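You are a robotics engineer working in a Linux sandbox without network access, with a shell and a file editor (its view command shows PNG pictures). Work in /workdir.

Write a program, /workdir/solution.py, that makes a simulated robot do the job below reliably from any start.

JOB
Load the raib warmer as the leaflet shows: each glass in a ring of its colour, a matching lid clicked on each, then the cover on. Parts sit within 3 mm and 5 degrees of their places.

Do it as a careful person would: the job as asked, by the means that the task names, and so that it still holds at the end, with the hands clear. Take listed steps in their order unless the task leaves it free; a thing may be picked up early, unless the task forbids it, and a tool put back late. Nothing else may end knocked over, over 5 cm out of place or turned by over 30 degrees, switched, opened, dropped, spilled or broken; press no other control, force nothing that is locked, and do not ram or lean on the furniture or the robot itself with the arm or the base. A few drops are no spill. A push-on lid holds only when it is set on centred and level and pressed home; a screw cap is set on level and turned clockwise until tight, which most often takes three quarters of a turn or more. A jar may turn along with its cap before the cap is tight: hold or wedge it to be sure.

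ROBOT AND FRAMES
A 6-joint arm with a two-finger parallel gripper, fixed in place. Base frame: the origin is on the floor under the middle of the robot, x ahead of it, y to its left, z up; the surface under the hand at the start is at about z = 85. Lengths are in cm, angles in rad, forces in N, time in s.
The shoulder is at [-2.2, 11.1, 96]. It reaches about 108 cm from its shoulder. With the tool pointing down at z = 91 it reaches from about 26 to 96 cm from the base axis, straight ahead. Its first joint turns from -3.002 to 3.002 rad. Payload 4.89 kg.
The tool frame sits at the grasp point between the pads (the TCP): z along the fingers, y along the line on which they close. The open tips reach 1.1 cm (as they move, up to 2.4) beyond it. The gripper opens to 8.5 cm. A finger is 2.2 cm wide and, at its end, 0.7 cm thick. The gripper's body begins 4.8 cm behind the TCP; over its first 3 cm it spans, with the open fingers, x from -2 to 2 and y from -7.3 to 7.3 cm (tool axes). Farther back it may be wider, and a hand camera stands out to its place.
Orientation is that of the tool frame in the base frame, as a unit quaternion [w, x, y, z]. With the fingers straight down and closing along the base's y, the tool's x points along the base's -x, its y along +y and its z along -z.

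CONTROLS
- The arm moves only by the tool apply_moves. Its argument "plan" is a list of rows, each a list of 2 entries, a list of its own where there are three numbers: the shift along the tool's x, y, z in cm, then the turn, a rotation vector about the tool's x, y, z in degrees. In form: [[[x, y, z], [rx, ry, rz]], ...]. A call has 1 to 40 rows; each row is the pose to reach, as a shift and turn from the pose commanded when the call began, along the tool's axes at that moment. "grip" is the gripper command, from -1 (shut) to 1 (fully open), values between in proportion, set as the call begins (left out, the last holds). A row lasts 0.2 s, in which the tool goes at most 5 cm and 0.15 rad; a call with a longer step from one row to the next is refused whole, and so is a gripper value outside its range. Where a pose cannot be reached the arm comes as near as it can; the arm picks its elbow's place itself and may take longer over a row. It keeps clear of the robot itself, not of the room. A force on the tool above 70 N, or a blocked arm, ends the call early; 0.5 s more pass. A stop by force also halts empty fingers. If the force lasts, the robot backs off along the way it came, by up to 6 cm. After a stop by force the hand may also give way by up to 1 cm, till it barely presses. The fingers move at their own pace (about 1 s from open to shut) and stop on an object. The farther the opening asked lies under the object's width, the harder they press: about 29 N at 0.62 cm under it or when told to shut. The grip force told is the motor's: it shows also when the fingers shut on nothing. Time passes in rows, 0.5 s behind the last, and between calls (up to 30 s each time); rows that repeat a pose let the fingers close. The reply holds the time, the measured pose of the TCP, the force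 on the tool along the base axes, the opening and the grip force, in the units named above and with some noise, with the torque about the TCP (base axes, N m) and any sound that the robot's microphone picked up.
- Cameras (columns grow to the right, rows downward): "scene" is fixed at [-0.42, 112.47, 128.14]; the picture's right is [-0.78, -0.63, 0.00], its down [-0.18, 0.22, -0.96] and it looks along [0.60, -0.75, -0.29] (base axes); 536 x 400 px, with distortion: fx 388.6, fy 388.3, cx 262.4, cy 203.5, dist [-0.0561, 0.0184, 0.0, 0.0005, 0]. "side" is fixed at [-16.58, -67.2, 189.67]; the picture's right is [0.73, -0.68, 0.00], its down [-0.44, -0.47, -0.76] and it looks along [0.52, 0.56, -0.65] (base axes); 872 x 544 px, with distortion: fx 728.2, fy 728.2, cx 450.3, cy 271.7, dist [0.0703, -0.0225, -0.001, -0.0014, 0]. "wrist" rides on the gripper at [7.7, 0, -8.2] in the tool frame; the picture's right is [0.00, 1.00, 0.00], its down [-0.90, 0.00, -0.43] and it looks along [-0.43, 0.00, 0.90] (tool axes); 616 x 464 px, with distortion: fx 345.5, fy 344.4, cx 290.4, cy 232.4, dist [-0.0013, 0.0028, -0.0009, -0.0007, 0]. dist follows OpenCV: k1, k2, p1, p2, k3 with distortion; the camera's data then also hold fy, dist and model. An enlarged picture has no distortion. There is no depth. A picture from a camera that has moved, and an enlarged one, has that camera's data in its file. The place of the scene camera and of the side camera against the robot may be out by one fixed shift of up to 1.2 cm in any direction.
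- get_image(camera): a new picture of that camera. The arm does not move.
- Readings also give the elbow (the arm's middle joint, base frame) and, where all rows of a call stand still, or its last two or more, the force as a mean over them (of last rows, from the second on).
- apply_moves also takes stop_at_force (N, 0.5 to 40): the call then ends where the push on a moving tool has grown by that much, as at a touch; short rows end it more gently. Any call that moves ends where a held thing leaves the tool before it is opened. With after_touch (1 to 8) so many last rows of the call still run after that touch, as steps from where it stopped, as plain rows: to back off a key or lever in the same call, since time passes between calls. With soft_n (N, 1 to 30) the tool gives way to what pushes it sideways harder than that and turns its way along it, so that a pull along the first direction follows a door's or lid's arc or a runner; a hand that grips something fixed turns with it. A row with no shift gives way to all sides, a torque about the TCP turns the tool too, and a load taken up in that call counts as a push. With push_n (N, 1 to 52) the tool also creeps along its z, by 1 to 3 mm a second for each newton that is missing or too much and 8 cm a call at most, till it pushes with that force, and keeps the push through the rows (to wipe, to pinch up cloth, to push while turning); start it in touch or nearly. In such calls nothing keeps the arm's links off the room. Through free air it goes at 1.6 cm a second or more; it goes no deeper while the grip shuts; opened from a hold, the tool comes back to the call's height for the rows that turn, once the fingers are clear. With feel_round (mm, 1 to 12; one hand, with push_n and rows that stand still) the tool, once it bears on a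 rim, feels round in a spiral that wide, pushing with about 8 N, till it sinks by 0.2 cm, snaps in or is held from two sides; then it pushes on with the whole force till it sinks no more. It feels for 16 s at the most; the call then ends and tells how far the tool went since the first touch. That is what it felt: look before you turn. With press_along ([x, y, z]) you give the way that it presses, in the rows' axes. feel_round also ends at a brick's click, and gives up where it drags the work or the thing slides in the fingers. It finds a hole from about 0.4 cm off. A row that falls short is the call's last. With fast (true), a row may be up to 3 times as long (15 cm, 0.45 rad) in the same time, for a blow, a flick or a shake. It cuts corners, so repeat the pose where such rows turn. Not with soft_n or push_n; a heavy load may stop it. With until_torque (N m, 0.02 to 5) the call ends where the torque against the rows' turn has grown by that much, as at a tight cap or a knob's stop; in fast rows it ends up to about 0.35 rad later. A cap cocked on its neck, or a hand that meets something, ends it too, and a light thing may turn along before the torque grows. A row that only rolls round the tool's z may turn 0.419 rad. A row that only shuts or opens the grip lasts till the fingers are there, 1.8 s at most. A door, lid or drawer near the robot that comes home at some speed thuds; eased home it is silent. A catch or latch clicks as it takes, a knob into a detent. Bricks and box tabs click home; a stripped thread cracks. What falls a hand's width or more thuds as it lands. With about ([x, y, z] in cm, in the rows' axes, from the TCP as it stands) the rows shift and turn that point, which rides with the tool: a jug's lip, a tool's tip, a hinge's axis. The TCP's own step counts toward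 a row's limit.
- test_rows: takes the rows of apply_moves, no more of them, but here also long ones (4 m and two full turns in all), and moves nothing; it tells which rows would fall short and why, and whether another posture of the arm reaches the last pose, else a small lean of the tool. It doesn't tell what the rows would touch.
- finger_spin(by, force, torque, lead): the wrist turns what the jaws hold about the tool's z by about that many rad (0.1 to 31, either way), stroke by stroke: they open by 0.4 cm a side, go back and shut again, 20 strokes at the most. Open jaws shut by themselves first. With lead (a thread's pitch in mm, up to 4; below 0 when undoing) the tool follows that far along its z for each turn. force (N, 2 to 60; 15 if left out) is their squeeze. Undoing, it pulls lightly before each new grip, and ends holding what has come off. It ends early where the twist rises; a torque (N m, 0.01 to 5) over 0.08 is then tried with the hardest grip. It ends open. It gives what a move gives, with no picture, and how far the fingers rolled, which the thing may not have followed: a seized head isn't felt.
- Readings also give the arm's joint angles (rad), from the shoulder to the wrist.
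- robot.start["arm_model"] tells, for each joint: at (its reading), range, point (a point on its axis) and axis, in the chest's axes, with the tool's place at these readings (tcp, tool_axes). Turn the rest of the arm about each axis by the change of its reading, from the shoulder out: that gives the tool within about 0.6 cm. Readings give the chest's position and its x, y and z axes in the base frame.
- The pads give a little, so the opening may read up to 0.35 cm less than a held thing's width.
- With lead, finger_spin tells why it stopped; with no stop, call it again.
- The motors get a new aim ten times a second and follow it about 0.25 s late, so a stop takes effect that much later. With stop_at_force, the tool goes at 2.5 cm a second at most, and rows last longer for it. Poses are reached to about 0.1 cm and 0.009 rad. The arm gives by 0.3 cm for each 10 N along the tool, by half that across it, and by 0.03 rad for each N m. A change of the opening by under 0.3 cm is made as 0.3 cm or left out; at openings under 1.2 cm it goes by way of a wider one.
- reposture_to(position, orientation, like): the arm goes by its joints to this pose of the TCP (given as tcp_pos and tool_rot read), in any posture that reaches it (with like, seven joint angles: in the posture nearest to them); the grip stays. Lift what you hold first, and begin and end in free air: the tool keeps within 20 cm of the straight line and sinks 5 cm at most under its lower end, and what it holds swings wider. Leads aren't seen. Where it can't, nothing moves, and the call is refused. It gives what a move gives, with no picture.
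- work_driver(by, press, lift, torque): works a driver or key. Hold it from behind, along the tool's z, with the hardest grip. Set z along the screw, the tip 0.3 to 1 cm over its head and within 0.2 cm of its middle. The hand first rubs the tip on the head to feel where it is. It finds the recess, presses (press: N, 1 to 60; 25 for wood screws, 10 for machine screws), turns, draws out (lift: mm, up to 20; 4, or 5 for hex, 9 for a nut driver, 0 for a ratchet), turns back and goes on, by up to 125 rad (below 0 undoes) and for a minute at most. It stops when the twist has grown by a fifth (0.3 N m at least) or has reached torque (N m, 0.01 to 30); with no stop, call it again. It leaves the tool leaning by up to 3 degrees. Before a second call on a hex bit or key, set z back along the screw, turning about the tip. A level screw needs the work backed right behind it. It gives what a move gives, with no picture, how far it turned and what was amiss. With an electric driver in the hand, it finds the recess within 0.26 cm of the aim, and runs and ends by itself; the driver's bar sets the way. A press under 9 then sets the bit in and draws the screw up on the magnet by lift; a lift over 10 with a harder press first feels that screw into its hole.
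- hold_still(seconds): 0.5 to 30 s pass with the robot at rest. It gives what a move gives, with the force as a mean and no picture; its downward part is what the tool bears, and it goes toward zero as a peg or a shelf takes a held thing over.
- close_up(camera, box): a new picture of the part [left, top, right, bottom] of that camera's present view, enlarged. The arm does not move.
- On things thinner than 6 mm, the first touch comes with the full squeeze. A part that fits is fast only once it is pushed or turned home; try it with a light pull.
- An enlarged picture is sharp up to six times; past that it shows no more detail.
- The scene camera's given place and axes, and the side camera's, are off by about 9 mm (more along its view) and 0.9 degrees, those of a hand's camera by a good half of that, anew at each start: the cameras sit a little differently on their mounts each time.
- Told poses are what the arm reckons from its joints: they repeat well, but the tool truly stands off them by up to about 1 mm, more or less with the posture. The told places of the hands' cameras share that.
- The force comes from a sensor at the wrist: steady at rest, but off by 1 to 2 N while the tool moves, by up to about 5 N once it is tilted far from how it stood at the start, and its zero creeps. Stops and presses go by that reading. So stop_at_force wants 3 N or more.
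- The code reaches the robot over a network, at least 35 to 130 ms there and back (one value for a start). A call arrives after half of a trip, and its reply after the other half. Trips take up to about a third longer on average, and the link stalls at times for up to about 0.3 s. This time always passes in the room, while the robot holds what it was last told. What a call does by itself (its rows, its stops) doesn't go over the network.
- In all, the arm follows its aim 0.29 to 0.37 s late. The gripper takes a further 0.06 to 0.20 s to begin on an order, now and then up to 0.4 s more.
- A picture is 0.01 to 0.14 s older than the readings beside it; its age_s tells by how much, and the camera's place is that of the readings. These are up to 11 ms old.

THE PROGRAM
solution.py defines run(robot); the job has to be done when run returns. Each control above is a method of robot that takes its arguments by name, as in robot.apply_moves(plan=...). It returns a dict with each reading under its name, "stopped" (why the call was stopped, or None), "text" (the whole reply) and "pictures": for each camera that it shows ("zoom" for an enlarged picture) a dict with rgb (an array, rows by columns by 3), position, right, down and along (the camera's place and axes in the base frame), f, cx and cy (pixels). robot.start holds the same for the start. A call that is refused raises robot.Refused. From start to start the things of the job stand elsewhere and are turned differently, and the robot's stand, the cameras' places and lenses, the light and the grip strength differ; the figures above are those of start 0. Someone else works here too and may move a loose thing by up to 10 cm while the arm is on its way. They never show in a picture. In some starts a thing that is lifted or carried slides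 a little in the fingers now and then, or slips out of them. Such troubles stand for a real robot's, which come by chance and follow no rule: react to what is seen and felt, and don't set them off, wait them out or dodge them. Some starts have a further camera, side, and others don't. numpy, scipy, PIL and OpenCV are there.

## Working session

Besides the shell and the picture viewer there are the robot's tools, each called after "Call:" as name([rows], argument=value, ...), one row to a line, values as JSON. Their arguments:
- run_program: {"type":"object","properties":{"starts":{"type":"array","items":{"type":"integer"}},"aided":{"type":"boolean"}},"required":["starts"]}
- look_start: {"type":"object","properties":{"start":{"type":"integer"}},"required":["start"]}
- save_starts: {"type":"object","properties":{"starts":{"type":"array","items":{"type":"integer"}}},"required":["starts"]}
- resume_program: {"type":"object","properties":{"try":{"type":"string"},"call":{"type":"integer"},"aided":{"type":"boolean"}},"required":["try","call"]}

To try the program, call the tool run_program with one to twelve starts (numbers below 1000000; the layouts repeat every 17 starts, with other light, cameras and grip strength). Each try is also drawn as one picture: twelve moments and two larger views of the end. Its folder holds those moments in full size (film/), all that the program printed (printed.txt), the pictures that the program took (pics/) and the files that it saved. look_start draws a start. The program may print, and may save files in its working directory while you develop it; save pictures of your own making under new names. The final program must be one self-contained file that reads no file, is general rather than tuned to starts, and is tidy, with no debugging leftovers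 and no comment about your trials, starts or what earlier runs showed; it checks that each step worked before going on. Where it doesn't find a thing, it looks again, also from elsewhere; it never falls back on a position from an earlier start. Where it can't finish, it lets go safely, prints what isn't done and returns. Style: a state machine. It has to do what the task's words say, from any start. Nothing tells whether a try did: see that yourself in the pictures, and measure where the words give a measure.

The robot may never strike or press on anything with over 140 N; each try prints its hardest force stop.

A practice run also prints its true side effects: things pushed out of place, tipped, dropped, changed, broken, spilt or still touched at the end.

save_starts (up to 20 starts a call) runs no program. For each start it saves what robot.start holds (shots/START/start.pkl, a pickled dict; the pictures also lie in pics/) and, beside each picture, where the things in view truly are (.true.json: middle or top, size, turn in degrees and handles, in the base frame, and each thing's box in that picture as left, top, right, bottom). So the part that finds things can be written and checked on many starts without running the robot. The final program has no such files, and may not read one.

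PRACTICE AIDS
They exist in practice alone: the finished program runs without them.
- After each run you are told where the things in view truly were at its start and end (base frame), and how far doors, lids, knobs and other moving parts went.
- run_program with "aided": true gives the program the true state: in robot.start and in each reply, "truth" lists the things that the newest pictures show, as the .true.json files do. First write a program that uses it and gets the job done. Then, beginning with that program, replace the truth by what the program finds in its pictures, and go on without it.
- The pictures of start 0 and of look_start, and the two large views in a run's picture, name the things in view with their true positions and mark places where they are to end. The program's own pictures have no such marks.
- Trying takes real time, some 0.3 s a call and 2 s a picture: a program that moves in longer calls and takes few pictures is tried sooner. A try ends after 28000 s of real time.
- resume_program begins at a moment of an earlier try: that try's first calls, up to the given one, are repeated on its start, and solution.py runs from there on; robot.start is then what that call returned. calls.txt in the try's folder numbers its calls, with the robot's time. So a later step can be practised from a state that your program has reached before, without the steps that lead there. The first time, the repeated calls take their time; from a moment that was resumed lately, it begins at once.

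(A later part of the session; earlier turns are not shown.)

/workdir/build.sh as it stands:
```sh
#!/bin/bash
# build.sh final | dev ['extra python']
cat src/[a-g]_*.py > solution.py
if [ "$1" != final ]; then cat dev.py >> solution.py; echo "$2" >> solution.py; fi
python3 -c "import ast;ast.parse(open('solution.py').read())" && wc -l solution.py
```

View /workdir/pics/m355.png

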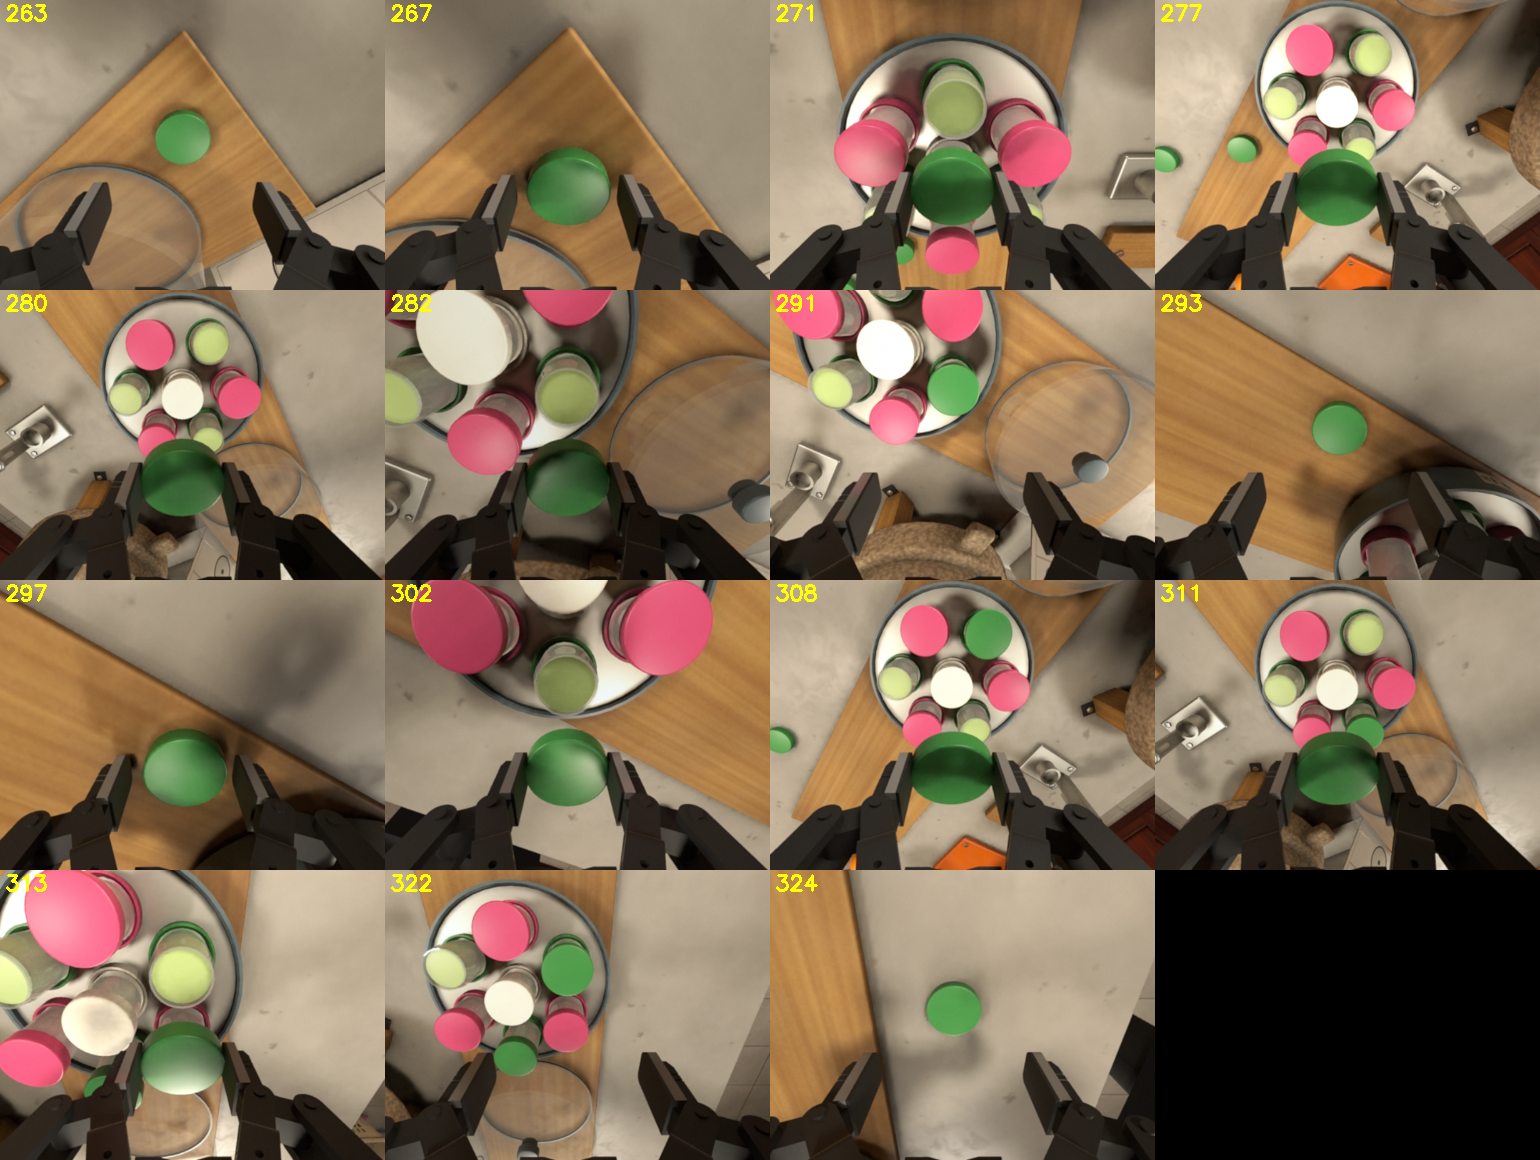

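```bash
cd /workdir && cp solution.py solution_final_v9.py && sed -n 80,140p dev.py && ./build.sh dev
```

```text
        if name in ('approach', 'study'): info = '%s %s %s' % (s.thing.name, s.thing.middle, err(s.robot, s.thing))
        if name == 'park': info = 'tilt %.0f lean %.0f' % (np.degrees(s.thing.tilt), np.degrees(angle_between(s.arm.pose.axis, -UP)))
        if name == 'grip' and s.hold: info = 'gap %s lean %.0f pitch %.0f roll %.0f' % (s.arm.gap, np.degrees(angle_between(s.arm.pose.axis, -UP)), np.degrees(angle_between(s.hold.axis, -UP)), np.degrees(s.arm.posture(s.arm.pose)[5]))
        if name == 'aim' and nxt == s.set_in:
            info = 'goal %s' % s.goal
            if s.step[0] == 'lid': info += ' glass ' + err(s.robot, replace(s.seated(('glass', s.step[1])), pose=Pose(s.goal - UP * LID_SEAT, np.eye(3))))
        if name == 'check_cover': info = '%s s%.2f off %s %s true off %s' % (nxt.__name__, s.thing.support, s.thing.middle - s.seated(s.step).middle, err(s.robot, s.thing), [np.array(t['centre']) - u['centre'] for t in s.robot.truth for u in s.robot.truth if tname(t) == 'cover' and tname(u) == 'warmer'])
        if name == 'choose': info = s.thing.name
        if name != 'choose' or s.thing.name != step_name(s.step): print('%s [%d] %.1fs %s' % (name, n0, time.process_time() - t0, info))
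        return nxt
    f.__name__ = name
    return f
for _n in [n for n in ('find_warmer calibrate survey choose approach grip aim set_in press_held press_top check park recover give_up withdraw follow_warmer review relocate study check_cover shift_cover').split() if hasattr(Job, n)]: setattr(DevJob, _n, wrap(_n))
def run(robot):
    px = Proxy(robot); job = restore(px, *RESUME) if RESUME else DevJob(px); px.job = job
    try: job.run()
    except Exception: traceback.print_exc(); print(traceback.format_exc())
    print('END done', len(job.done), 'calls', px.n, 'clock', job.arm.reply.get('clock'))
    builtins.print(_out[-1], 'troubles', sum(l.startswith('TROUBLE') for l in _out))
    pickle.dump(px.log, open('log.pkl', 'wb'))
    start = {k: v for k, v in px.start.items() if k not in ('pictures', 'truth')}; start['pictures'] = {'wrist': {k: v for k, v in px.start['pictures']['wrist'].items() if k != 'rgb'}}
    g = job.ground and dict(job.ground.__dict__, board=(job.ground.board.position, job.ground.board.axes))
    pickle.dump(dict(start=start, snaps=_snaps, ground=g), open('snaps.pkl', 'wb'))
1881 solution.py
```

Call:
run_program(starts=[355,348,240], aided=true)

```text
start 355: the program ran to its end; ended at 644 s after 338 calls; force stops 0; side effects: none; picture: runs/040_start355/film.png
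truly, at the start (base frame, cm): raib warmer middle [69.2, 1.5, 88.5], turned -90.0 degrees; white raib glass middle [78.3, -43.8, 89.3], turned -109.0 degrees; pink raib glass middle [72.2, -18.1, 89.3], turned 163.0 degrees; green raib glass middle [80.1, -25.6, 89.3], turned 81.0 degrees; pink raib glass middle [62.2, -35.6, 89.3], turned -169.0 degrees; green raib glass middle [69.2, -32.0, 89.3], turned -90.0 degrees; pink raib glass middle [80.4, -33.2, 89.3], turned -123.0 degrees; green raib glass middle [63.6, -42.5, 89.3], turned 3.0 degrees; warmer cover middle [69.2, 27.0, 91.2], turned -90.0 degrees; white lid middle [66.6, 54.9, 85.6], turned 86.0 degrees; pink lid middle [76.3, 46.0, 86.8], turned -164.0 degrees; green lid middle [64.0, 42.7, 86.8], turned -67.0 degrees; pink lid middle [60.3, -26.7, 86.8], turned 132.0 degrees; green lid middle [61.0, -16.0, 86.8], turned -90.0 degrees; pink lid middle [71.0, -42.1, 86.8], turned -91.0 degrees; green lid middle [49.6, -27.0, 85.6], turned -96.0 degrees
truly, at the end (base frame, cm): raib warmer middle [69.2, 1.5, 88.5], turned -90.0 degrees; white raib glass middle [69.1, 1.5, 92.5], turned -108.0 degrees; pink raib glass middle [63.1, 4.9, 92.5], turned 162.0 degrees; green raib glass middle [63.1, -2.0, 92.5], turned 109.0 degrees; pink raib glass middle [75.1, 5.0, 92.5], turned -128.0 degrees; green raib glass middle [75.1, -2.0, 92.5], turned -89.0 degrees; pink raib glass middle [69.2, -5.5, 92.5], turned -154.0 degrees; green raib glass middle [69.3, 8.4, 92.5], turned 23.0 degrees; warmer cover middle [69.3, 1.5, 94.4], turned -90.0 degrees; white lid middle [69.1, 1.5, 95.5], turned 87.0 degrees; pink lid middle [63.1, 4.9, 95.5], turned 178.0 degrees; green lid middle [69.3, 8.4, 95.5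], turned 62.0 degrees; pink lid middle [69.2, -5.5, 95.5], turned 148.0 degrees; green lid middle [63.1, -2.0, 95.5], turned -150.0 degrees; pink lid middle [75.1, 5.0, 95.5], turned -29.0 degrees; green lid middle [75.1, -2.0, 95.5], turned -156.0 degrees
END done 15 calls 338 clock 644.3 troubles 0

start 348: the program ran to its end; ended at 723 s after 375 calls; force stops 0; side effects: none; picture: runs/040_start348/film.png
truly, at the start (base frame, cm): raib warmer middle [64.2, 11.5, 88.5], turned -90.0 degrees; white raib glass middle [64.2, -6.0, 89.3], turned -90.0 degrees; pink raib glass middle [72.4, -4.4, 89.3], turned -27.0 degrees; green raib glass middle [71.3, -13.7, 89.3], turned 44.0 degrees; pink raib glass middle [62.7, -18.9, 89.3], turned 109.0 degrees; green raib glass middle [67.3, -29.4, 89.3], turned 138.0 degrees; pink raib glass middle [72.4, -22.0, 89.3], turned -90.0 degrees; green raib glass middle [81.5, -32.9, 87.3], turned -87.0 degrees; warmer cover middle [64.2, 37.0, 91.2], turned -90.0 degrees; white lid middle [56.0, 53.5, 86.8], turned -90.0 degrees; pink lid middle [62.3, 61.6, 85.6], turned -173.0 degrees; green lid middle [66.3, 52.3, 86.8], turned 174.0 degrees; pink lid middle [56.0, -14.0, 86.8], turned -90.0 degrees; green lid middle [56.0, -6.0, 86.8], turned -90.0 degrees; pink lid middle [59.7, -30.0, 86.8], turned -90.0 degrees; green lid middle [53.3, -22.1, 86.8], turned -65.0 degrees
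truly, at the end (base frame, cm): raib warmer middle [64.2, 11.5, 88.5], turned -90.0 degrees; white raib glass middle [64.3, 11.4, 92.5], turned -90.0 degrees; pink raib glass middle [58.2, 15.0, 92.5], turned -27.0 degrees; green raib glass middle [58.2, 8.0, 92.5], turned 14.0 degrees; pink raib glass middle [70.2, 15.0, 92.5], turned 143.0 degrees; green raib glass middle [64.2, 18.4, 92.5], turned 168.0 degrees; pink raib glass middle [64.2, 4.6, 92.5], turned -125.0 degrees; green raib glass middle [70.2, 8.1, 92.5], turned -175.0 degrees; warmer cover middle [64.3, 11.5, 94.4], turned -90.0 degrees; white lid middle [64.3, 11.4, 95.5], turned -90.0 degrees; pink lid middle [58.2, 15.0, 95.5], turned 132.0 degrees; green lid middle [58.2, 8.0, 95.5], turned 145.0 degrees; pink lid middle [64.2, 4.6, 95.5], turned -76.0 degrees; green lid middle [70.2, 8.1, 95.5], turned -88.0 degrees; pink lid middle [70.2, 15.0, 95.5], turned -119.0 degrees; green lid middle [64.2, 18.4, 95.5], turned -95.0 degrees
END done 15 calls 375 clock 722.6 troubles 0

start 240: the program ran to its end; ended at 814 s after 425 calls; force stops 0; side effects: none; picture: runs/040_start240/film.png
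truly, at the start (base frame, cm): raib warmer middle [73.5, 15.9, 88.5], turned 3.0 degrees; white raib glass middle [69.2, -1.0, 89.3], turned -90.0 degrees; pink raib glass middle [77.4, -2.2, 89.3], turned -135.0 degrees; green raib glass middle [77.4, -9.0, 89.3], turned -90.0 degrees; pink raib glass middle [69.2, -9.0, 89.3], turned -90.0 degrees; green raib glass middle [69.5, -15.5, 89.3], turned -175.0 degrees; pink raib glass middle [77.4, -17.0, 89.3], turned -90.0 degrees; green raib glass middle [87.4, -24.8, 87.3], turned -92.0 degrees; warmer cover middle [69.2, 42.0, 91.2], turned -90.0 degrees; white lid middle [61.0, 58.5, 86.8], turned -90.0 degrees; pink lid middle [77.4, 58.5, 86.8], turned -90.0 degrees; green lid middle [68.3, 64.0, 86.7], turned -58.0 degrees; pink lid middle [58.1, -24.9, 86.8], turned 126.0 degrees; green lid middle [61.0, -1.0, 86.8], turned -90.0 degrees; pink lid middle [67.1, -25.8, 86.8], turned 147.0 degrees; green lid middle [58.6, -11.6, 86.8], turned -45.0 degrees
truly, at the end (base frame, cm): raib warmer middle [73.5, 15.9, 88.5], turned 4.0 degrees; white raib glass middle [73.6, 15.8, 92.5], turned -84.0 degrees; pink raib glass middle [70.4, 9.7, 92.5], turned -86.0 degrees; green raib glass middle [76.5, 22.0, 92.5], turned -84.0 degrees; pink raib glass middle [69.6, 21.7, 92.5], turned -90.0 degrees; green raib glass middle [66.7, 15.5, 92.5], turned 160.0 degrees; pink raib glass middle [80.3, 16.4, 92.5], turned -90.0 degrees; green raib glass middle [77.4, 10.1, 92.5], turned 155.0 degrees; warmer cover middle [73.7, 15.9, 94.4], turned -90.0 degrees; white lid middle [73.6, 15.8, 95.5], turned -90.0 degrees; pink lid middle [69.6, 21.7, 95.5], turned -80.0 degrees; green lid middle [77.4, 10.1, 95.5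], turned -147.0 degrees; pink lid middle [80.3, 16.4, 95.5], turned 119.0 degrees; green lid middle [76.5, 22.0, 95.5], turned -96.0 degrees; pink lid middle [70.4, 9.7, 95.5], turned 148.0 degrees; green lid middle [66.7, 15.5, 95.5], turned -49.0 degrees
END done 15 calls 425 clock 814.4 troubles 1
```

```bash
cd /workdir && for s in 355 348 240; do echo == $s; grep -E "^calibrate" runs/040_start$s/dev.txt | cut -c1-150; awk '/^grip/{g=1} /lid/{l=1} l' runs/040_start$s/dev.txt | grep -v '^      ' | awk '/approach.*lid/{on=1} on' | grep -E "hold s|^aim|went since|TROUBLE|inspect|check_cover" | cut -c1-135 | sed 's/tilt.*//' ; done
```

```text
== 355
calibrate [2] 2.1s [-0.11 -0.04 -1.06] [-0.36  0.27  0.13] s0.83 err [-0.02 -0.09  0.08] tilt 0/0
   hold s0.92 change [-0.08 -0.12 -0.07] 0.2 err [-0.09 -0.33  0.12] 
aim [185] 0.3s goal [69.22  1.38 94.88] glass err [ 0.02 -0.22  0.08] 
   inspect s0.88 off [-0.1  -0.05  0.05] err [-0.02 -0.15  0.08] 
   hold s0.88 change [-0.06 -0.17  0.  ] 0.6 err [-0.07 -0.15  0.04] 
aim [205] 0.3s goal [63.17  4.79 94.88] glass err [-0.03 -0.21  0.08] 
   inspect s0.93 off [-0.11 -0.07  0.06] err [-0.04 -0.15  0.09] 
   hold s0.86 change [-0.04 -0.15 -0.02] 0.7 err [-0.09 -0.22  0.04] 
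aim [225] 0.2s goal [69.24 -5.61 94.88] glass err [-0.06 -0.21  0.08] 
   inspect s0.91 off [-0.08 -0.11  0.09] err [-0.1  -0.17  0.12] 
   hold s0.90 change [ 0.07 -0.16  0.04] 0.5 err [-0.11 -0.11  0.01] 
aim [245] 0.4s goal [75.03  4.78 94.88] glass err [-0.07 -0.12  0.08] 
   inspect s0.95 off [-0.17 -0.05 -0.02] err [-0.11 -0.21  0.01] 
   hold s0.95 change [ 0.03 -0.17  0.02] 0.5 err [ 0.02 -0.19  0.06] 
aim [265] 0.3s goal [69.31  8.21 94.88] glass err [ 0.01 -0.19  0.08] 
   inspect s0.91 off [ 0.13 -0.12  0.08] err [-0.01 -0.24  0.1 ] 
   hold s0.86 change [-0.09 -0.15 -0.06] 1.0 err [-0.18 -0.2   0.07] 
aim [285] 0.3s goal [63.08 -2.13 94.88] glass err [-0.02 -0.23  0.08] 
   inspect s0.95 off [-0.13 -0.01 -0.04] err [-0.05 -0.12 -0.02] 
   hold s0.91 change [-0.07 -0.17 -0.03] 1.9 err [-0.11 -0.04  0.09] 
aim [304] 0.4s goal [75.01 -2.11 94.88] glass err [-0.09 -0.11  0.08] 
   inspect s0.95 off [-0.09 -0.03  0.04] err [-0.02 -0.11  0.07] 
   hold s0.71 change [-0.   -0.17  0.08] 0.5 err [-0.03 -0.15 -0.02] 
aim [324] 0.3s goal [69.17  1.38 89.48]
check_cover [331] 0.3s withdraw s0.78 off [ 0.14 -0.02 -0.08] err [ 0.02 -0.16  0.05] 
== 348
calibrate [2] 1.9s [ 0.08 -0.17 -0.3 ] [-0.08 -0.13 -0.23] s0.85 err [-0.01  0.    0.09] tilt 0/0
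   hold s1.00 change [-0.12 -0.06 -0.  ] 0.5 err [-0.06 -0.13  0.11] 
aim [218] 0.2s goal [64.22 11.37 94.89] glass err [ 0.02 -0.03  0.09] 
   inspect s0.93 off [ 0.05 -0.06 -0.13] err [ 0.05  0.06 -0.09] 
   hold s0.95 change [-0.12 -0.07 -0.03] 1.5 err [-0.2  -0.08  0.12] 
aim [237] 0.2s goal [58.15 14.93 94.89] glass err [-0.05 -0.07  0.09] 
   inspect s0.95 off [-0.    0.04  0.09] err [-0.04 -0.05  0.13] 
   hold s0.93 change [-0.02 -0.07  0.02] 0.0 err [-0.11 -0.06  0.09] 
aim [256] 0.1s goal [64.22  4.59 94.89] glass err [ 0.02 -0.01  0.09] 
   inspect s0.95 off [-0.06 -0.    0.11] err [-0.07 -0.06  0.15] 
   hold s0.99 change [-0.03 -0.05 -0.03] 1.0 err [-0.12  0.03  0.06] 
aim [275] 0.3s goal [70.15 15.01 94.89] glass err [-0.05  0.01  0.09] 
   inspect s0.93 off [0.02 0.02 0.  ] err [-0.02 -0.01  0.04] 
   hold s0.95 change [-0.   -0.06 -0.11] 0.2 err [-0.05 -0.02  0.09] 
aim [303] 0.2s goal [64.17 18.38 94.89] glass err [-0.03 -0.02  0.09] 
   inspect s0.91 off [ 0.02 -0.02  0.05] err [-0.03 -0.03  0.09] 
   hold s0.98 change [-0.14 -0.07  0.02] 0.4 err [-0.16 -0.05  0.09] 
aim [322] 0.2s goal [58.26  7.93 94.89] glass err [-0.04 -0.07  0.09] 
   inspect s0.93 off [-0.06  0.03 -0.09] err [-0.06  0.02 -0.06] 
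   hold s0.97 change [-0.04 -0.06 -0.02] 0.6 err [-0.09 -0.04  0.1 ] 
aim [341] 0.2s goal [70.14  8.03 94.89] glass err [-0.06 -0.07  0.09] 
   inspect s0.90 off [0.   0.   0.01] err [-0.02 -0.08  0.04] 
   hold s0.67 change [-0.07 -0.02 -0.04] 0.8 err [-0.08 -0.03  0.12] 
aim [361] 0.2s goal [64.2  11.49 89.49]
check_cover [368] 0.2s withdraw s0.86 off [ 0.07 -0.02 -0.07] err [-0.02 -0.02  0.06] 
== 240
calibrate [2] 1.9s [-0.24 -0.3   0.03] [-0.75  0.32 -0.13] s0.77 err [-0.11  0.02  0.08] tilt 0/0
   hold s0.97 change [ 0.    0.06 -0.01] 1.6 err [-0.22  0.1   0.13] 
aim [239] 0.2s goal [73.44 15.89 94.88] glass err [-0.16 -0.01  0.08] 
   inspect s0.93 off [ 0.04 -0.08  0.03] err [-0.17  0.05  0.06] 
   hold s0.95 change [0.06 0.06 0.01] 0.8 err [-0.05  0.17  0.01] 
aim [260] 0.3s goal [69.67 21.83 94.88] glass err [-0.03  0.13  0.08] 
   ~ 266 [69.6  21.75 97.52] F [-0.6, 0.8, 2.7] gap 4.99 ['the tool went since the first touch: [0.04, 0.13, -0.57]', 'stopped in row 2
   inspect s0.89 off [-0.06  0.12  0.03] err [-0.08  0.13  0.06] 
   hold s0.98 change [0.01 0.05 0.09] 0.3 err [-0.05  0.13  0.03] 
aim [281] 0.2s goal [70.35  9.71 94.88] glass err [-0.05  0.11  0.08] 
   ~ 286 [70.3   9.55 97.35] F [-0.1, 4.1, 9.9] gap 4.99 ['the tool went since the first touch: [-0.05, -0.07, 0.04]']
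   inspect s0.93 off [-0.01  0.03 -0.01] err [-0.1   0.07  0.02] 
   hold s0.98 change [ 0.08  0.05 -0.08] 0.2 err [-0.17  0.03  0.01] 
aim [308] 0.4s goal [80.17 16.31 94.88] glass err [-0.13  0.01  0.08] 
   inspect s0.95 off [-0.16  0.   -0.02] err [-0.16 -0.05  0.01] 
   hold s0.89 change [-0.02  0.06  0.32] 1.2 err [-0.2   0.06 -0.06] 
aim [329] 0.3s goal [76.41 22.03 94.88] glass err [-0.19  0.03  0.08] 
   inspect s0.90 off [-0.11 -0.06  0.  ] err [-0.15  0.06  0.03] 
   hold s1.00 change [ 0.25  0.05 -0.04] 2.3 err [-0.12 -0.21  0.1 ] 
aim [357] 0.2s goal [66.5  15.46 94.88] glass err [-0.1  -0.04  0.08] 
   ~ 362 [66.72 15.56 97.42] F [-1.4, 1.2, 2.7] gap 4.99 ['the tool went since the first touch: [0.07, -0.25, -0.49]', 'stopped in row 
   inspect s0.95 off [ 0.06  0.03 -0.05] err [-0.15  0.02 -0.02] 
   hold s1.00 change [ 0.1   0.04 -0.02] 0.2 err [-0.09  0.05 -0.04] 
aim [385] 0.4s goal [77.18 10.1  94.88] glass err [-0.22  0.    0.08] 
   inspect s0.88 off [ 0.01 -0.08  0.08] err [-0.19  0.    0.01] 
   inspect s0.91 off [ 0.06 -0.06 -0.03] err [-0.15  0.02 -0.  ] 
   hold s0.65 change [-0.05  0.04 -0.08] 1.2 err [-0.21  0.04  0.14] 
aim [410] 0.3s goal [73.39 15.91 89.48]
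check_cover [418] 0.3s withdraw s0.82 off [ 0.16 -0.03 -0.08] err [-0.14 -0.01  0.05] 
```

```bash
cd /workdir && grep TROUBLE runs/040_start240/dev.txt | cut -c1-160; ./build.sh final && cmp solution.py solution_final_v9.py && cmp solution.py runs/039_start359/solution.py && echo same; grep -n -i -E "open\(|pickle|truth|\bstart [0-9]|trial|debug|TODO|earlier run|import " solution.py; python3 -m pyflakes solution.py 2>&1 | head; sed -n 1,180p solution.py
```

```text
TROUBLE in grip call 135 the arm was stopped (stopped in row 2: the held thing left the tool; the commanded pose is now the measured one)
1778 solution.py
same
7:import copy
8:import re
9:from collections import Counter
10:from contextlib import suppress
11:from dataclasses import dataclass, field, replace
12:from itertools import product
14:import cv2
15:import numpy as np
16:from scipy.ndimage import maximum_filter1d
17:from scipy.spatial.transform import Rotation
python3.13: No module named pyflakes
"""Loads the raib warmer: the glasses into their rings, a lid clicked on each, then the cover.

Everything is found with the hand's camera, whose mount is first calibrated on the warmer's
rings. A state machine then fetches, sets and checks one part after another in the leaflet's
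order. Lengths are in cm, angles in rad, forces in N.
"""
import copy
import re
from collections import Counter
from contextlib import suppress
from dataclasses import dataclass, field, replace
from itertools import product

import cv2
import numpy as np
from scipy.ndimage import maximum_filter1d
from scipy.spatial.transform import Rotation

# The parts' radii and heights, counted from a part's foot. 'loaded' is the warmer with all its glasses and lids.
SIZE = {'glass': (2.3, 6.2), 'lid': (2.5, 1.3), 'cover': (10.95, 10.1), 'warmer': (11.6, 4.6), 'loaded': (11.6, 9.9)}
KNOB_RADIUS, DOME_HEIGHT = 1.7, 7.6
WARMER_FLOOR, WARMER_RIM = 3.2, 4.0
RING_PITCH, RING_RADIUS, RING_TOP = 6.92, 2.77, 4.5
LID_SEAT, HOLLOW_RADIUS = 5.4, 2.07
BOARD_THICKNESS = 1.2
ROUGH_COUNTER = 85.0

UP = np.array([0.0, 0.0, 1.0])
DOWN = np.diag([-1.0, 1.0, -1.0])


# ---------------------------------------------------------------- geometry

def unit(v):
    return v / max(np.linalg.norm(v), 1e-9)


def turn(vector):
    """The rotation matrix of a rotation vector."""
    return cv2.Rodrigues(np.asarray(vector, float))[0]


def heading(angle):
    return np.array([np.cos(angle), np.sin(angle), 0.0])


def bearing(v):
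    return float(np.arctan2(v[1], v[0]))


def angle_between(a, b):
    return float(np.arccos(np.clip(unit(a) @ unit(b), -1, 1)))


def flat_distance(a, b):
    return float(np.hypot(a[0] - b[0], a[1] - b[1]))


def at_height(point, z):
    return np.array([point[0], point[1], z])


def circle(radius, height, count):
    """Points spread evenly round the z axis."""
    return np.array([at_height(radius * heading(angle), height) for angle in np.arange(count) * 2 * np.pi / count])


def frame_along(axis):
    """A right-handed frame whose third column is the axis."""
    x = unit(np.cross([0.0, 1.0, 0.0] if abs(axis[1]) < 0.9 else [1.0, 0.0, 0.0], axis))
    return np.column_stack([x, np.cross(axis, x), axis])


@dataclass
class Pose:
    """A frame: its origin, and its axes as the columns of a matrix."""
    position: np.ndarray
    axes: np.ndarray

    def apply(self, points):
        return points @ self.axes.T + self.position

    def local(self, points):
        return (points - self.position) @ self.axes

    def __matmul__(self, other):
        return Pose(self.apply(other.position), self.axes @ other.axes)

    def inverse(self):
        return Pose(-self.position @ self.axes, self.axes.T)

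    def shifted(self, by):
        return Pose(self.position + by, self.axes)

    @property
    def axis(self):
        return self.axes[:, 2]


def name_of(kind, colour):
    return f'{colour} {kind}' if kind in ('glass', 'lid') else kind


@dataclass(eq=False)
class Thing:
    """A part, with the views that showed it and the share of its outline that they bore out.

    Its pose has the origin in the middle of its foot and z toward its top.
    """
    kind: str
    pose: Pose
    colour: str = ''
    views: list = field(default_factory=list)
    support: float = 0.0
    studied: bool = False

    @property
    def name(self):
        return name_of(self.kind, self.colour)

    @property
    def middle(self):
        return self.pose.apply(UP * SIZE[self.kind][1] / 2)

    @property
    def top(self):
        return self.pose.apply(UP * SIZE[self.kind][1])

    @property
    def tilt(self):
        return angle_between(self.pose.axis, UP)

    @property
    def lying(self):
        return 1.0 < self.tilt < 2.2

    @property
    def lowest(self):
        radius, height = SIZE[self.kind]
        return self.middle[2] - radius * np.sin(self.tilt) - height / 2 * abs(np.cos(self.tilt))

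    def turned_over(self):
        return replace(self, pose=Pose(self.top, self.pose.axes * [1, -1, -1]))


# ---------------------------------------------------------------- the hand's shape

FULL_GAP = 8.5
CAMERA = np.array([7.7, 0.0, -8.2])
FINGER_BOXES = 6


def tip_reach(gap):
    """How far the fingertips reach beyond the TCP at this opening."""
    return float(np.interp(gap, [2.5, 4.71, 5.53, 6.84, 8.5], [2.38, 2.13, 2.0, 1.67, 1.07]))


def hand_boxes(gap):
    """Boxes in the tool frame that enclose the hand: the fingers', the palm's, and those farther back."""
    tip, inner = tip_reach(gap), gap / 2
    finger = [((-1.1, 1.1), (inner, inner + 0.8), (tip - 1.0, tip)),
              ((-1.1, 1.1), (inner, inner + 1.4), (tip - 3.8, tip - 1.0)),
              ((-1.5, 1.5), (inner, inner + 3.2), (tip - 5.8, tip - 3.8))]
    mirrored = [(x, (-y[1], -y[0]), z) for x, y, z in finger]
    width = max(inner + 3.2, 6.9)
    return finger + mirrored + [((-2.0, 2.0), (-width, width), (-9.8, tip - 5.8)),
                                ((-3.9, 3.9), (-4.3, 4.3), (-16.0, -6.6)),
                                ((-5.6, -3.9), (-1.8, 1.8), (-12.0, -7.6)),
                                ((3.9, 9.6), (-2.4, 2.4), (-12.5, -7.2))]


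def box_points(box, spacing):
    """Points on the surface of a box."""
    lines = [np.linspace(low, high, max(2, int(np.ceil((high - low) / spacing)) + 1)) for low, high in box]
    grid = np.stack(np.meshgrid(*lines), -1).reshape(-1, 3)
    return grid[np.any((grid == grid.min(0)) | (grid == grid.max(0)), axis=1)]


# ---------------------------------------------------------------- pictures
```

```bash
cd /workdir && cat src/e_arm.py src/f_plan.py
```

```text
# ---------------------------------------------------------------- the arm

UPPER_ARM, FOREARM, SIDE_OFFSET, WRIST_LINK, TOOL_LENGTH = 42.5, 39.2, 13.3, 10.0, 24.2
SHORTEST_REACH, LONGEST_REACH, ROLL_LIMIT = 22.5, 80.6, 2.98
LINK_RADIUS = 4.5
ROWS_A_CALL = 22


class Trouble(Exception):
    """A step did not go as it should."""


class Arm:
    """Moves the tool, and knows which poses the arm reaches with its elbow up."""

    def __init__(self, robot):
        self.robot = robot
        self.shoulder = np.array(robot.start['chest position'], float) + robot.start['arm_model']['point'][0]
        self.clicked = False
        self.take(robot.start)
        self.tool_from_camera = told_pose(robot.start['pictures']['wrist']).inverse() @ self.pose

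    def take(self, reply):
        """Notes a reply's readings, and whether a click was heard."""
        w, x, y, z = reply['tool_rot']
        self.pose = Pose(np.array(reply['tcp_pos'], float), Rotation.from_quat([x, y, z, w]).as_matrix())
        self.gap = reply['finger_gap']
        self.reply = reply
        self.clicked |= any(re.match('heard.*(snap|click)', line) for line in reply['text'].splitlines())

    def posture(self, pose):
        """First joint, distance and height of the forearm's end, and the wrist's pitch, swing and roll."""
        wrist = pose.position - TOOL_LENGTH * pose.axis - self.shoulder
        swivel = bearing(wrist) - np.arcsin(min(SIDE_OFFSET / np.hypot(wrist[0], wrist[1]), 1.0))
        ahead, left = heading(swivel), heading(swivel + np.pi / 2)
        link = unit(np.cross(pose.axis, left))
        end = wrist - WRIST_LINK * link
        roll = np.arctan2(pose.axes[:, 0] @ np.cross(link, pose.axis), -pose.axes[:, 0] @ link)
        return np.array([swivel, end @ ahead, end[2], np.arctan2(link[2], link @ ahead),
                         angle_between(pose.axis, left), roll])

    def pose_of(self, posture):
        """The inverse of posture."""
        swivel, distance, height, pitch, swing, roll = posture
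        ahead, left = heading(swivel), heading(swivel + np.pi / 2)
        link = np.cos(pitch) * ahead + np.sin(pitch) * UP
        axis = np.cos(swing) * left + np.sin(swing) * np.cross(left, link)
        x = np.sin(roll) * np.cross(link, axis) - np.cos(roll) * link
        wrist = self.shoulder + distance * ahead + height * UP + SIDE_OFFSET * left + WRIST_LINK * link
        return Pose(wrist + TOOL_LENGTH * axis, np.column_stack([x, np.cross(axis, x), axis]))

    def reaches(self, pose):
        _, distance, height, _, swing, roll = self.posture(pose)
        return (distance > SHORTEST_REACH and np.hypot(distance, height) < LONGEST_REACH and abs(roll) < ROLL_LIMIT
                and abs(swing - np.pi / 2) < 1.15)

    def within_reach(self, pose):
        """The pose, moved toward the robot or away from it as far as the arm's length asks."""
        swivel, distance, height = self.posture(pose)[:3]
        farthest = np.sqrt((LONGEST_REACH + 0.3) ** 2 - height ** 2)
        return pose.shifted((np.clip(distance, SHORTEST_REACH - 0.3, farthest) - distance) * heading(swivel))

    def links(self, pose):
        """Centres of balls that fill the wrist and the forearm."""
        swivel, distance, height, pitch = self.posture(pose)[:4]
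        ahead, left = heading(swivel), heading(swivel + np.pi / 2)
        link = np.cos(pitch) * ahead + np.sin(pitch) * UP
        span = np.hypot(distance, height)
        rise = np.arctan2(height, distance) + np.arccos(
            np.clip((span ** 2 + UPPER_ARM ** 2 - FOREARM ** 2) / (2 * span * UPPER_ARM), -1, 1))
        elbow = self.shoulder + UPPER_ARM * (np.cos(rise) * ahead + np.sin(rise) * UP)
        end = self.shoulder + distance * ahead + height * UP
        corner = end + SIDE_OFFSET * left
        return np.vstack([np.linspace(elbow, end, 10), np.linspace(end - 3 * left, corner, 5),
                          np.linspace(corner - 3 * link, corner + WRIST_LINK * link, 4),
                          np.linspace(corner + WRIST_LINK * link, pose.position - 16 * pose.axis, 3)])

    def follow(self, poses, **options):
        """Goes through the poses, with the rows cut to length. True if nothing stopped the tool."""
        path = [self.pose]
        for pose in poses:
            step = path[-1].inverse() @ pose
            spin = Rotation.from_matrix(step.axes).as_rotvec()
            count = int(max(np.linalg.norm(step.position) / 4.2, np.linalg.norm(spin) / 0.13)) + 1
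            path += [path[-1] @ Pose(step.position * share, turn(spin * share))
                     for share in np.arange(1, count + 1) / count]
        for first in range(1, len(path), ROWS_A_CALL):
            stretch = path[first:first + ROWS_A_CALL]
            steps = [self.pose.inverse() @ pose for pose in stretch]
            plan = [[step.position.tolist(), Rotation.from_matrix(step.axes).as_rotvec(degrees=True).tolist()]
                    for step in steps]
            self.take(self.robot.apply_moves(plan=plan, **options))
            if self.reply['stopped']:
                return False
            if np.linalg.norm(stretch[-1].position - self.pose.position) > 3:
                raise Trouble('the arm fell short of its way')
        return True

    def move(self, *poses, warily=False):
        """Goes through free air and comes to rest; warily, it stops at a light touch."""
        if not self.follow([*poses, poses[-1]], **({'stop_at_force': 7} if warily else {})):
            raise Trouble(f"the arm was stopped ({self.reply['stopped']})")

    def rise(self, by):
        self.move(self.within_reach(self.pose.shifted(UP * by)))

    def feel_down(self, pose, force, gently):
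        """Lowers the tool to the pose, the last cm of the way gently. True if it met something."""
        gently = min(gently, self.pose.position[2] - pose.position[2])
        heights = np.linspace(gently, 0, int(np.clip(gently / 0.15, 1, 17)) + 1)
        return not self.follow([pose.shifted(UP * height) for height in heights], stop_at_force=force)

    def feel_round(self, force):
        """Feels round for the opening on whose rim the held part bears, and pushes it in."""
        self.take(self.robot.apply_moves(plan=[[[0, 0, 0], [0, 0, 0]]] * 2, push_n=force, feel_round=4,
                                         press_along=(-UP @ self.pose.axes).tolist()))

    def way_to(self, goal):
        """Poses along the straight line to the goal, on which the wrist's joints turn evenly."""
        first, last = self.posture(self.pose), self.posture(goal)
        way = goal.position - self.pose.position
        count = int(max(np.linalg.norm(way) / 3.5, np.abs(last - first)[3:].sum() / 0.11))
        for share in np.linspace(0, 1, count + 2):
            position = self.pose.position + share * way
            posture = first + share * (last - first)
            posture[0] = self.posture(Pose(position, self.pose_of(posture).axes))[0]
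            yield Pose(position, self.pose_of(posture).axes)

    def picture(self):
        """A picture of the hand's camera, whose place also tells where the tool has settled."""
        picture = self.robot.get_image(camera='wrist')['pictures']['wrist']
        self.pose = told_pose(picture) @ self.tool_from_camera
        return picture

    def set_gap(self, gap):
        self.take(self.robot.apply_moves(plan=[[[0, 0, 0], [0, 0, 0]]], grip=min(2 * gap / FULL_GAP - 1, 1.0)))


# ---------------------------------------------------------------- where the hand fits

GRIP_WIDTH = {'glass': 4.6, 'lid': 5.0, 'cover': 3.4}
HOVER, HEADROOM = 7.5, 1.7
# How much lower than it was taken a part may come to hang if it slides in the fingers, beyond the headroom.
SLIDE = {'glass': 1.2, 'lid': 0.0, 'cover': 0.0}
MOST_LEAN, MOST_SHORTFALL = 1.16, 1.5
# The greatest angles between the tool and a part's axis at which the part can go straight into its
# place, at which it can be set down to end upright, and at which it can be set on its side.
PITCHES = {'glass': (0.45, 0.9), 'lid': (0.75, 1.9, 2.5), 'cover': (0.45, 0.7)}
# The tilts in degrees at which a part may be set down, the best first. From up to 55 a lid tips onto its foot.
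PARKINGS = {'glass': (0, 90), 'lid': (0, 25, 45, 55, 92, 180), 'cover': (0,)}


def hand_points(gap):
    """Points on the fingers, and on the rest of the hand."""
    boxes = hand_boxes(gap)
    return (np.vstack([box_points(box, 0.8) for box in boxes[:FINGER_BOXES]]),
            np.vstack([box_points(box, 1.8) for box in boxes[FINGER_BOXES:]]))


def drums(kind):
    """The radii and heights of the cylinders that make up a part."""
    radius, height = SIZE[kind]
    return [(radius, DOME_HEIGHT), (KNOB_RADIUS, height)] if kind == 'cover' else [(radius, height)]


def solids(things):
    """The things as cylinders: rows of foot, axis, radius and height."""
    return np.array([[*thing.pose.position, *thing.pose.axis, *size] for thing in things for size in drums(thing.kind)])


def rim_points(thing):
    """Points round the foot and the top of a thing."""
    rims = [circle(radius, z, 16) for radius, height in drums(thing.kind) for z in (0, height)]
    return thing.pose.apply(np.vstack(rims))


def gap_to(points, cylinders):
    """The least distance from the points to the cylinders; below zero inside one."""
    offsets = points[:, None] - cylinders[:, :3]
    along = np.einsum('pcx,cx->pc', offsets, cylinders[:, 3:6])
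    out = np.sqrt(np.abs(np.einsum('pcx,pcx->pc', offsets, offsets) - along ** 2)) - cylinders[:, 6]
    over = np.abs(along - cylinders[:, 7] / 2) - cylinders[:, 7] / 2
    return np.where((out > 0) & (over > 0), np.hypot(out, over), np.maximum(out, over)).min()


def grasps(thing):
    """Tool poses that take the thing across its axis, the fingers closing on a level line."""
    thing = thing.turned_over() if thing.pose.axis[2] < -0.7 else thing
    axis = thing.pose.axis
    level = unit(np.cross(UP, axis)) if thing.tilt > 0.03 else unit(np.cross(axis, [1.0, 0.0, 0.0]))
    base = Pose(thing.pose.position, np.column_stack([np.cross(level, axis), level, axis]))
    tip = tip_reach(GRIP_WIDTH[thing.kind])
    for pitch in np.radians(np.arange(-150, 151, 5)):
        axes = turn([0, pitch, 0]) @ DOWN
        if thing.kind == 'lid' and thing.tilt < 0.8:
            position = -axes @ [np.clip(-1.2 * pitch, -0.6, 0.6), 0, tip - 0.55]
            position[2] = 0.2 + tip * np.cos(pitch) + 1.1 * abs(np.sin(pitch))
        else:
            height = {'glass': 4.25 - 0.4 * abs(pitch), 'lid': 0.65, 'cover': 9.3 + 0.5 * abs(pitch)}[thing.kind]
            position = UP * height - axes[:, 2] * (tip - 1.2)
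        for spin in np.radians(np.arange(0, 360, 10)):
            tool = base @ Pose(np.zeros(3), turn(UP * spin)) @ Pose(position, axes)
            if abs(tool.axes[2, 1]) < 0.2 and angle_between(tool.axis, -UP) < MOST_LEAN:
                yield tool


def resting(kind, spot, tilt):
    """The pose of a part that touches the level of the spot, over it, tipped about the y axis."""
    radius, height = SIZE[kind]
    axes = turn([0.0, tilt, 0.0])
    middle = spot + UP * (radius * abs(np.sin(tilt)) + height / 2 * abs(np.cos(tilt)))
    return Pose(middle - axes[:, 2] * height / 2, axes)


class Planner:
    """Chooses among tool poses the one that is in reach and keeps the hand and the arm clearest."""

    def __init__(self, arm, ground, things, gap):
        self.arm, self.ground = arm, ground
        self.cylinders = solids(things)
        self.fingers, self.body = hand_points(gap)

    def over_ground(self, points):
        """The least distance from the points to the counter and the board."""
        height = points[:, 2] - self.ground.counter
        return np.minimum(height, np.maximum(self.ground.off_board(points), height - BOARD_THICKNESS)).min()

    def shortfall(self, tool):
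        """By how much the hand and the arm come nearer to something than they should."""
        fingers, body, links = tool.apply(self.fingers), tool.apply(self.body), self.arm.links(tool)
        room = [gap_to(fingers, self.cylinders) - 0.5, self.over_ground(fingers) - 0.2,
                gap_to(body, self.cylinders) - 1.0, self.over_ground(body) - 1.0,
                gap_to(links, self.cylinders) - LINK_RADIUS - 1.0, self.over_ground(links) - LINK_RADIUS - 1.0]
        return -sum(min(gap, 0) for gap in room)

    def overhang(self, tool):
        """How much farther than the work the hand reaches behind the board or past its ends, toward other things."""
        points = tool.apply(np.vstack([self.fingers, self.body]))
        local, work = self.ground.board.local(points), self.ground.board.local(tool.position)
        past_ends = np.abs(local[:, 0]) - max(self.ground.board_half[0], abs(work[0]) + 2) - 0.3 * local[:, 2]
        return max(self.ground.behind(points) - max(self.ground.behind(tool.position) + 3.5, 0), past_ends.max(), 0)

    def best(self, options):
        """Of pairs of tool pose and cost, the best pose and its shortfall."""
        least, choice = np.inf, (None, np.inf)
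        for tool, cost in sorted(options, key=lambda option: option[1]):
            if cost >= least:
                break
            if self.arm.reaches(tool) and self.arm.reaches(tool.shifted(UP * 4)):
                shortfall = self.shortfall(tool)
                cost += 4 * shortfall + 0.4 * self.overhang(tool) + 0.1 * abs(self.arm.posture(tool)[5])
                if cost < least:
                    least, choice = cost, (tool, shortfall)
        return choice
```

View /workdir/runs/039_start363/film.png

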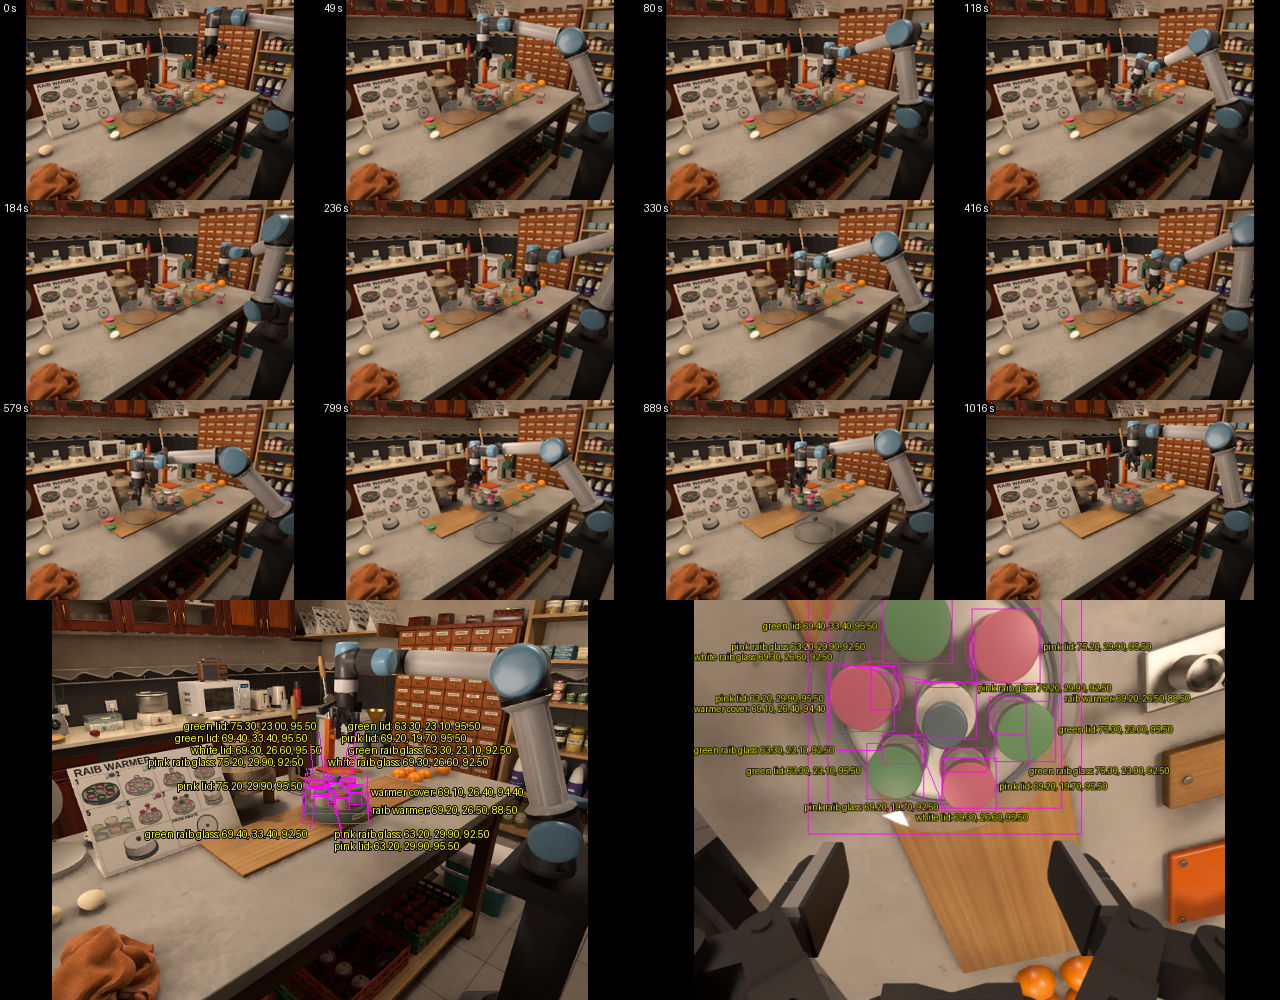

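```bash
cd /workdir && for d in runs/027_* runs/030_* runs/038_* runs/039_*; do if [ -s $d/printed.txt ] && grep -q . $d/printed.txt; then echo "== $d"; cut -c1-110 $d/printed.txt | uniq -c | head -14; fi; done; cmp solution.py runs/038_start340/solution.py && echo identical
```

```text
== runs/027_start201
      1 pink lid: the fingers closed to 0.0 cm
== runs/027_start204
      1 green lid: it bears on the rim
== runs/027_start207
      1 green glass: the arm was stopped (stopped in row 2: the held thing left the tool; the commanded pose is now th
      1 green glass: the arm was stopped (stopped in row 8: the held thing left the tool; the commanded pose is now th
== runs/027_start211
      8 pink glass: it cannot be taken so that it fits its place
      1 Not done: the pink glass is not in its place.
      3 Not done: the green glass is not in its place.
      1 Not done: the white lid is not in its place.
      3 Not done: the pink lid is not in its place.
      3 Not done: the green lid is not in its place.
      1 Not done: the cover is not in its place.
== runs/030_start235
      1 pink glass: the arm was stopped (stopped in row 2: the held thing left the tool; the commanded pose is now the
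== runs/030_start240
      1 pink lid: it bears on the rim
== runs/038_start343
      1 green glass: the arm was stopped (stopped in row 7: the held thing left the tool; the commanded pose is now th
== runs/038_start346
      1 green glass: the arm was stopped (stopped in row 2: the held thing left the tool; the commanded pose is now th
      1 green glass: the arm was stopped (stopped in row 11: the held thing left the tool; the commanded pose is now t
== runs/038_start348
      1 green lid: it bears on the rim
== runs/038_start351
      1 cover: the arm was stopped (stopped in row 2: the held thing left the tool; the commanded pose is now the meas
== runs/039_start352
      1 green glass: the arm was stopped (stopped in row 2: the held thing left the tool; the commanded pose is now th
== runs/039_start355
      2 green lid: it bears on the rim
== runs/039_start356
      1 green glass: the arm was stopped (stopped in row 2: the held thing left the tool; the commanded pose is now th
== runs/039_start363
      1 pink lid: the arm was stopped (stopped in row 2: the held thing left the tool; the commanded pose is now the m
identical
```

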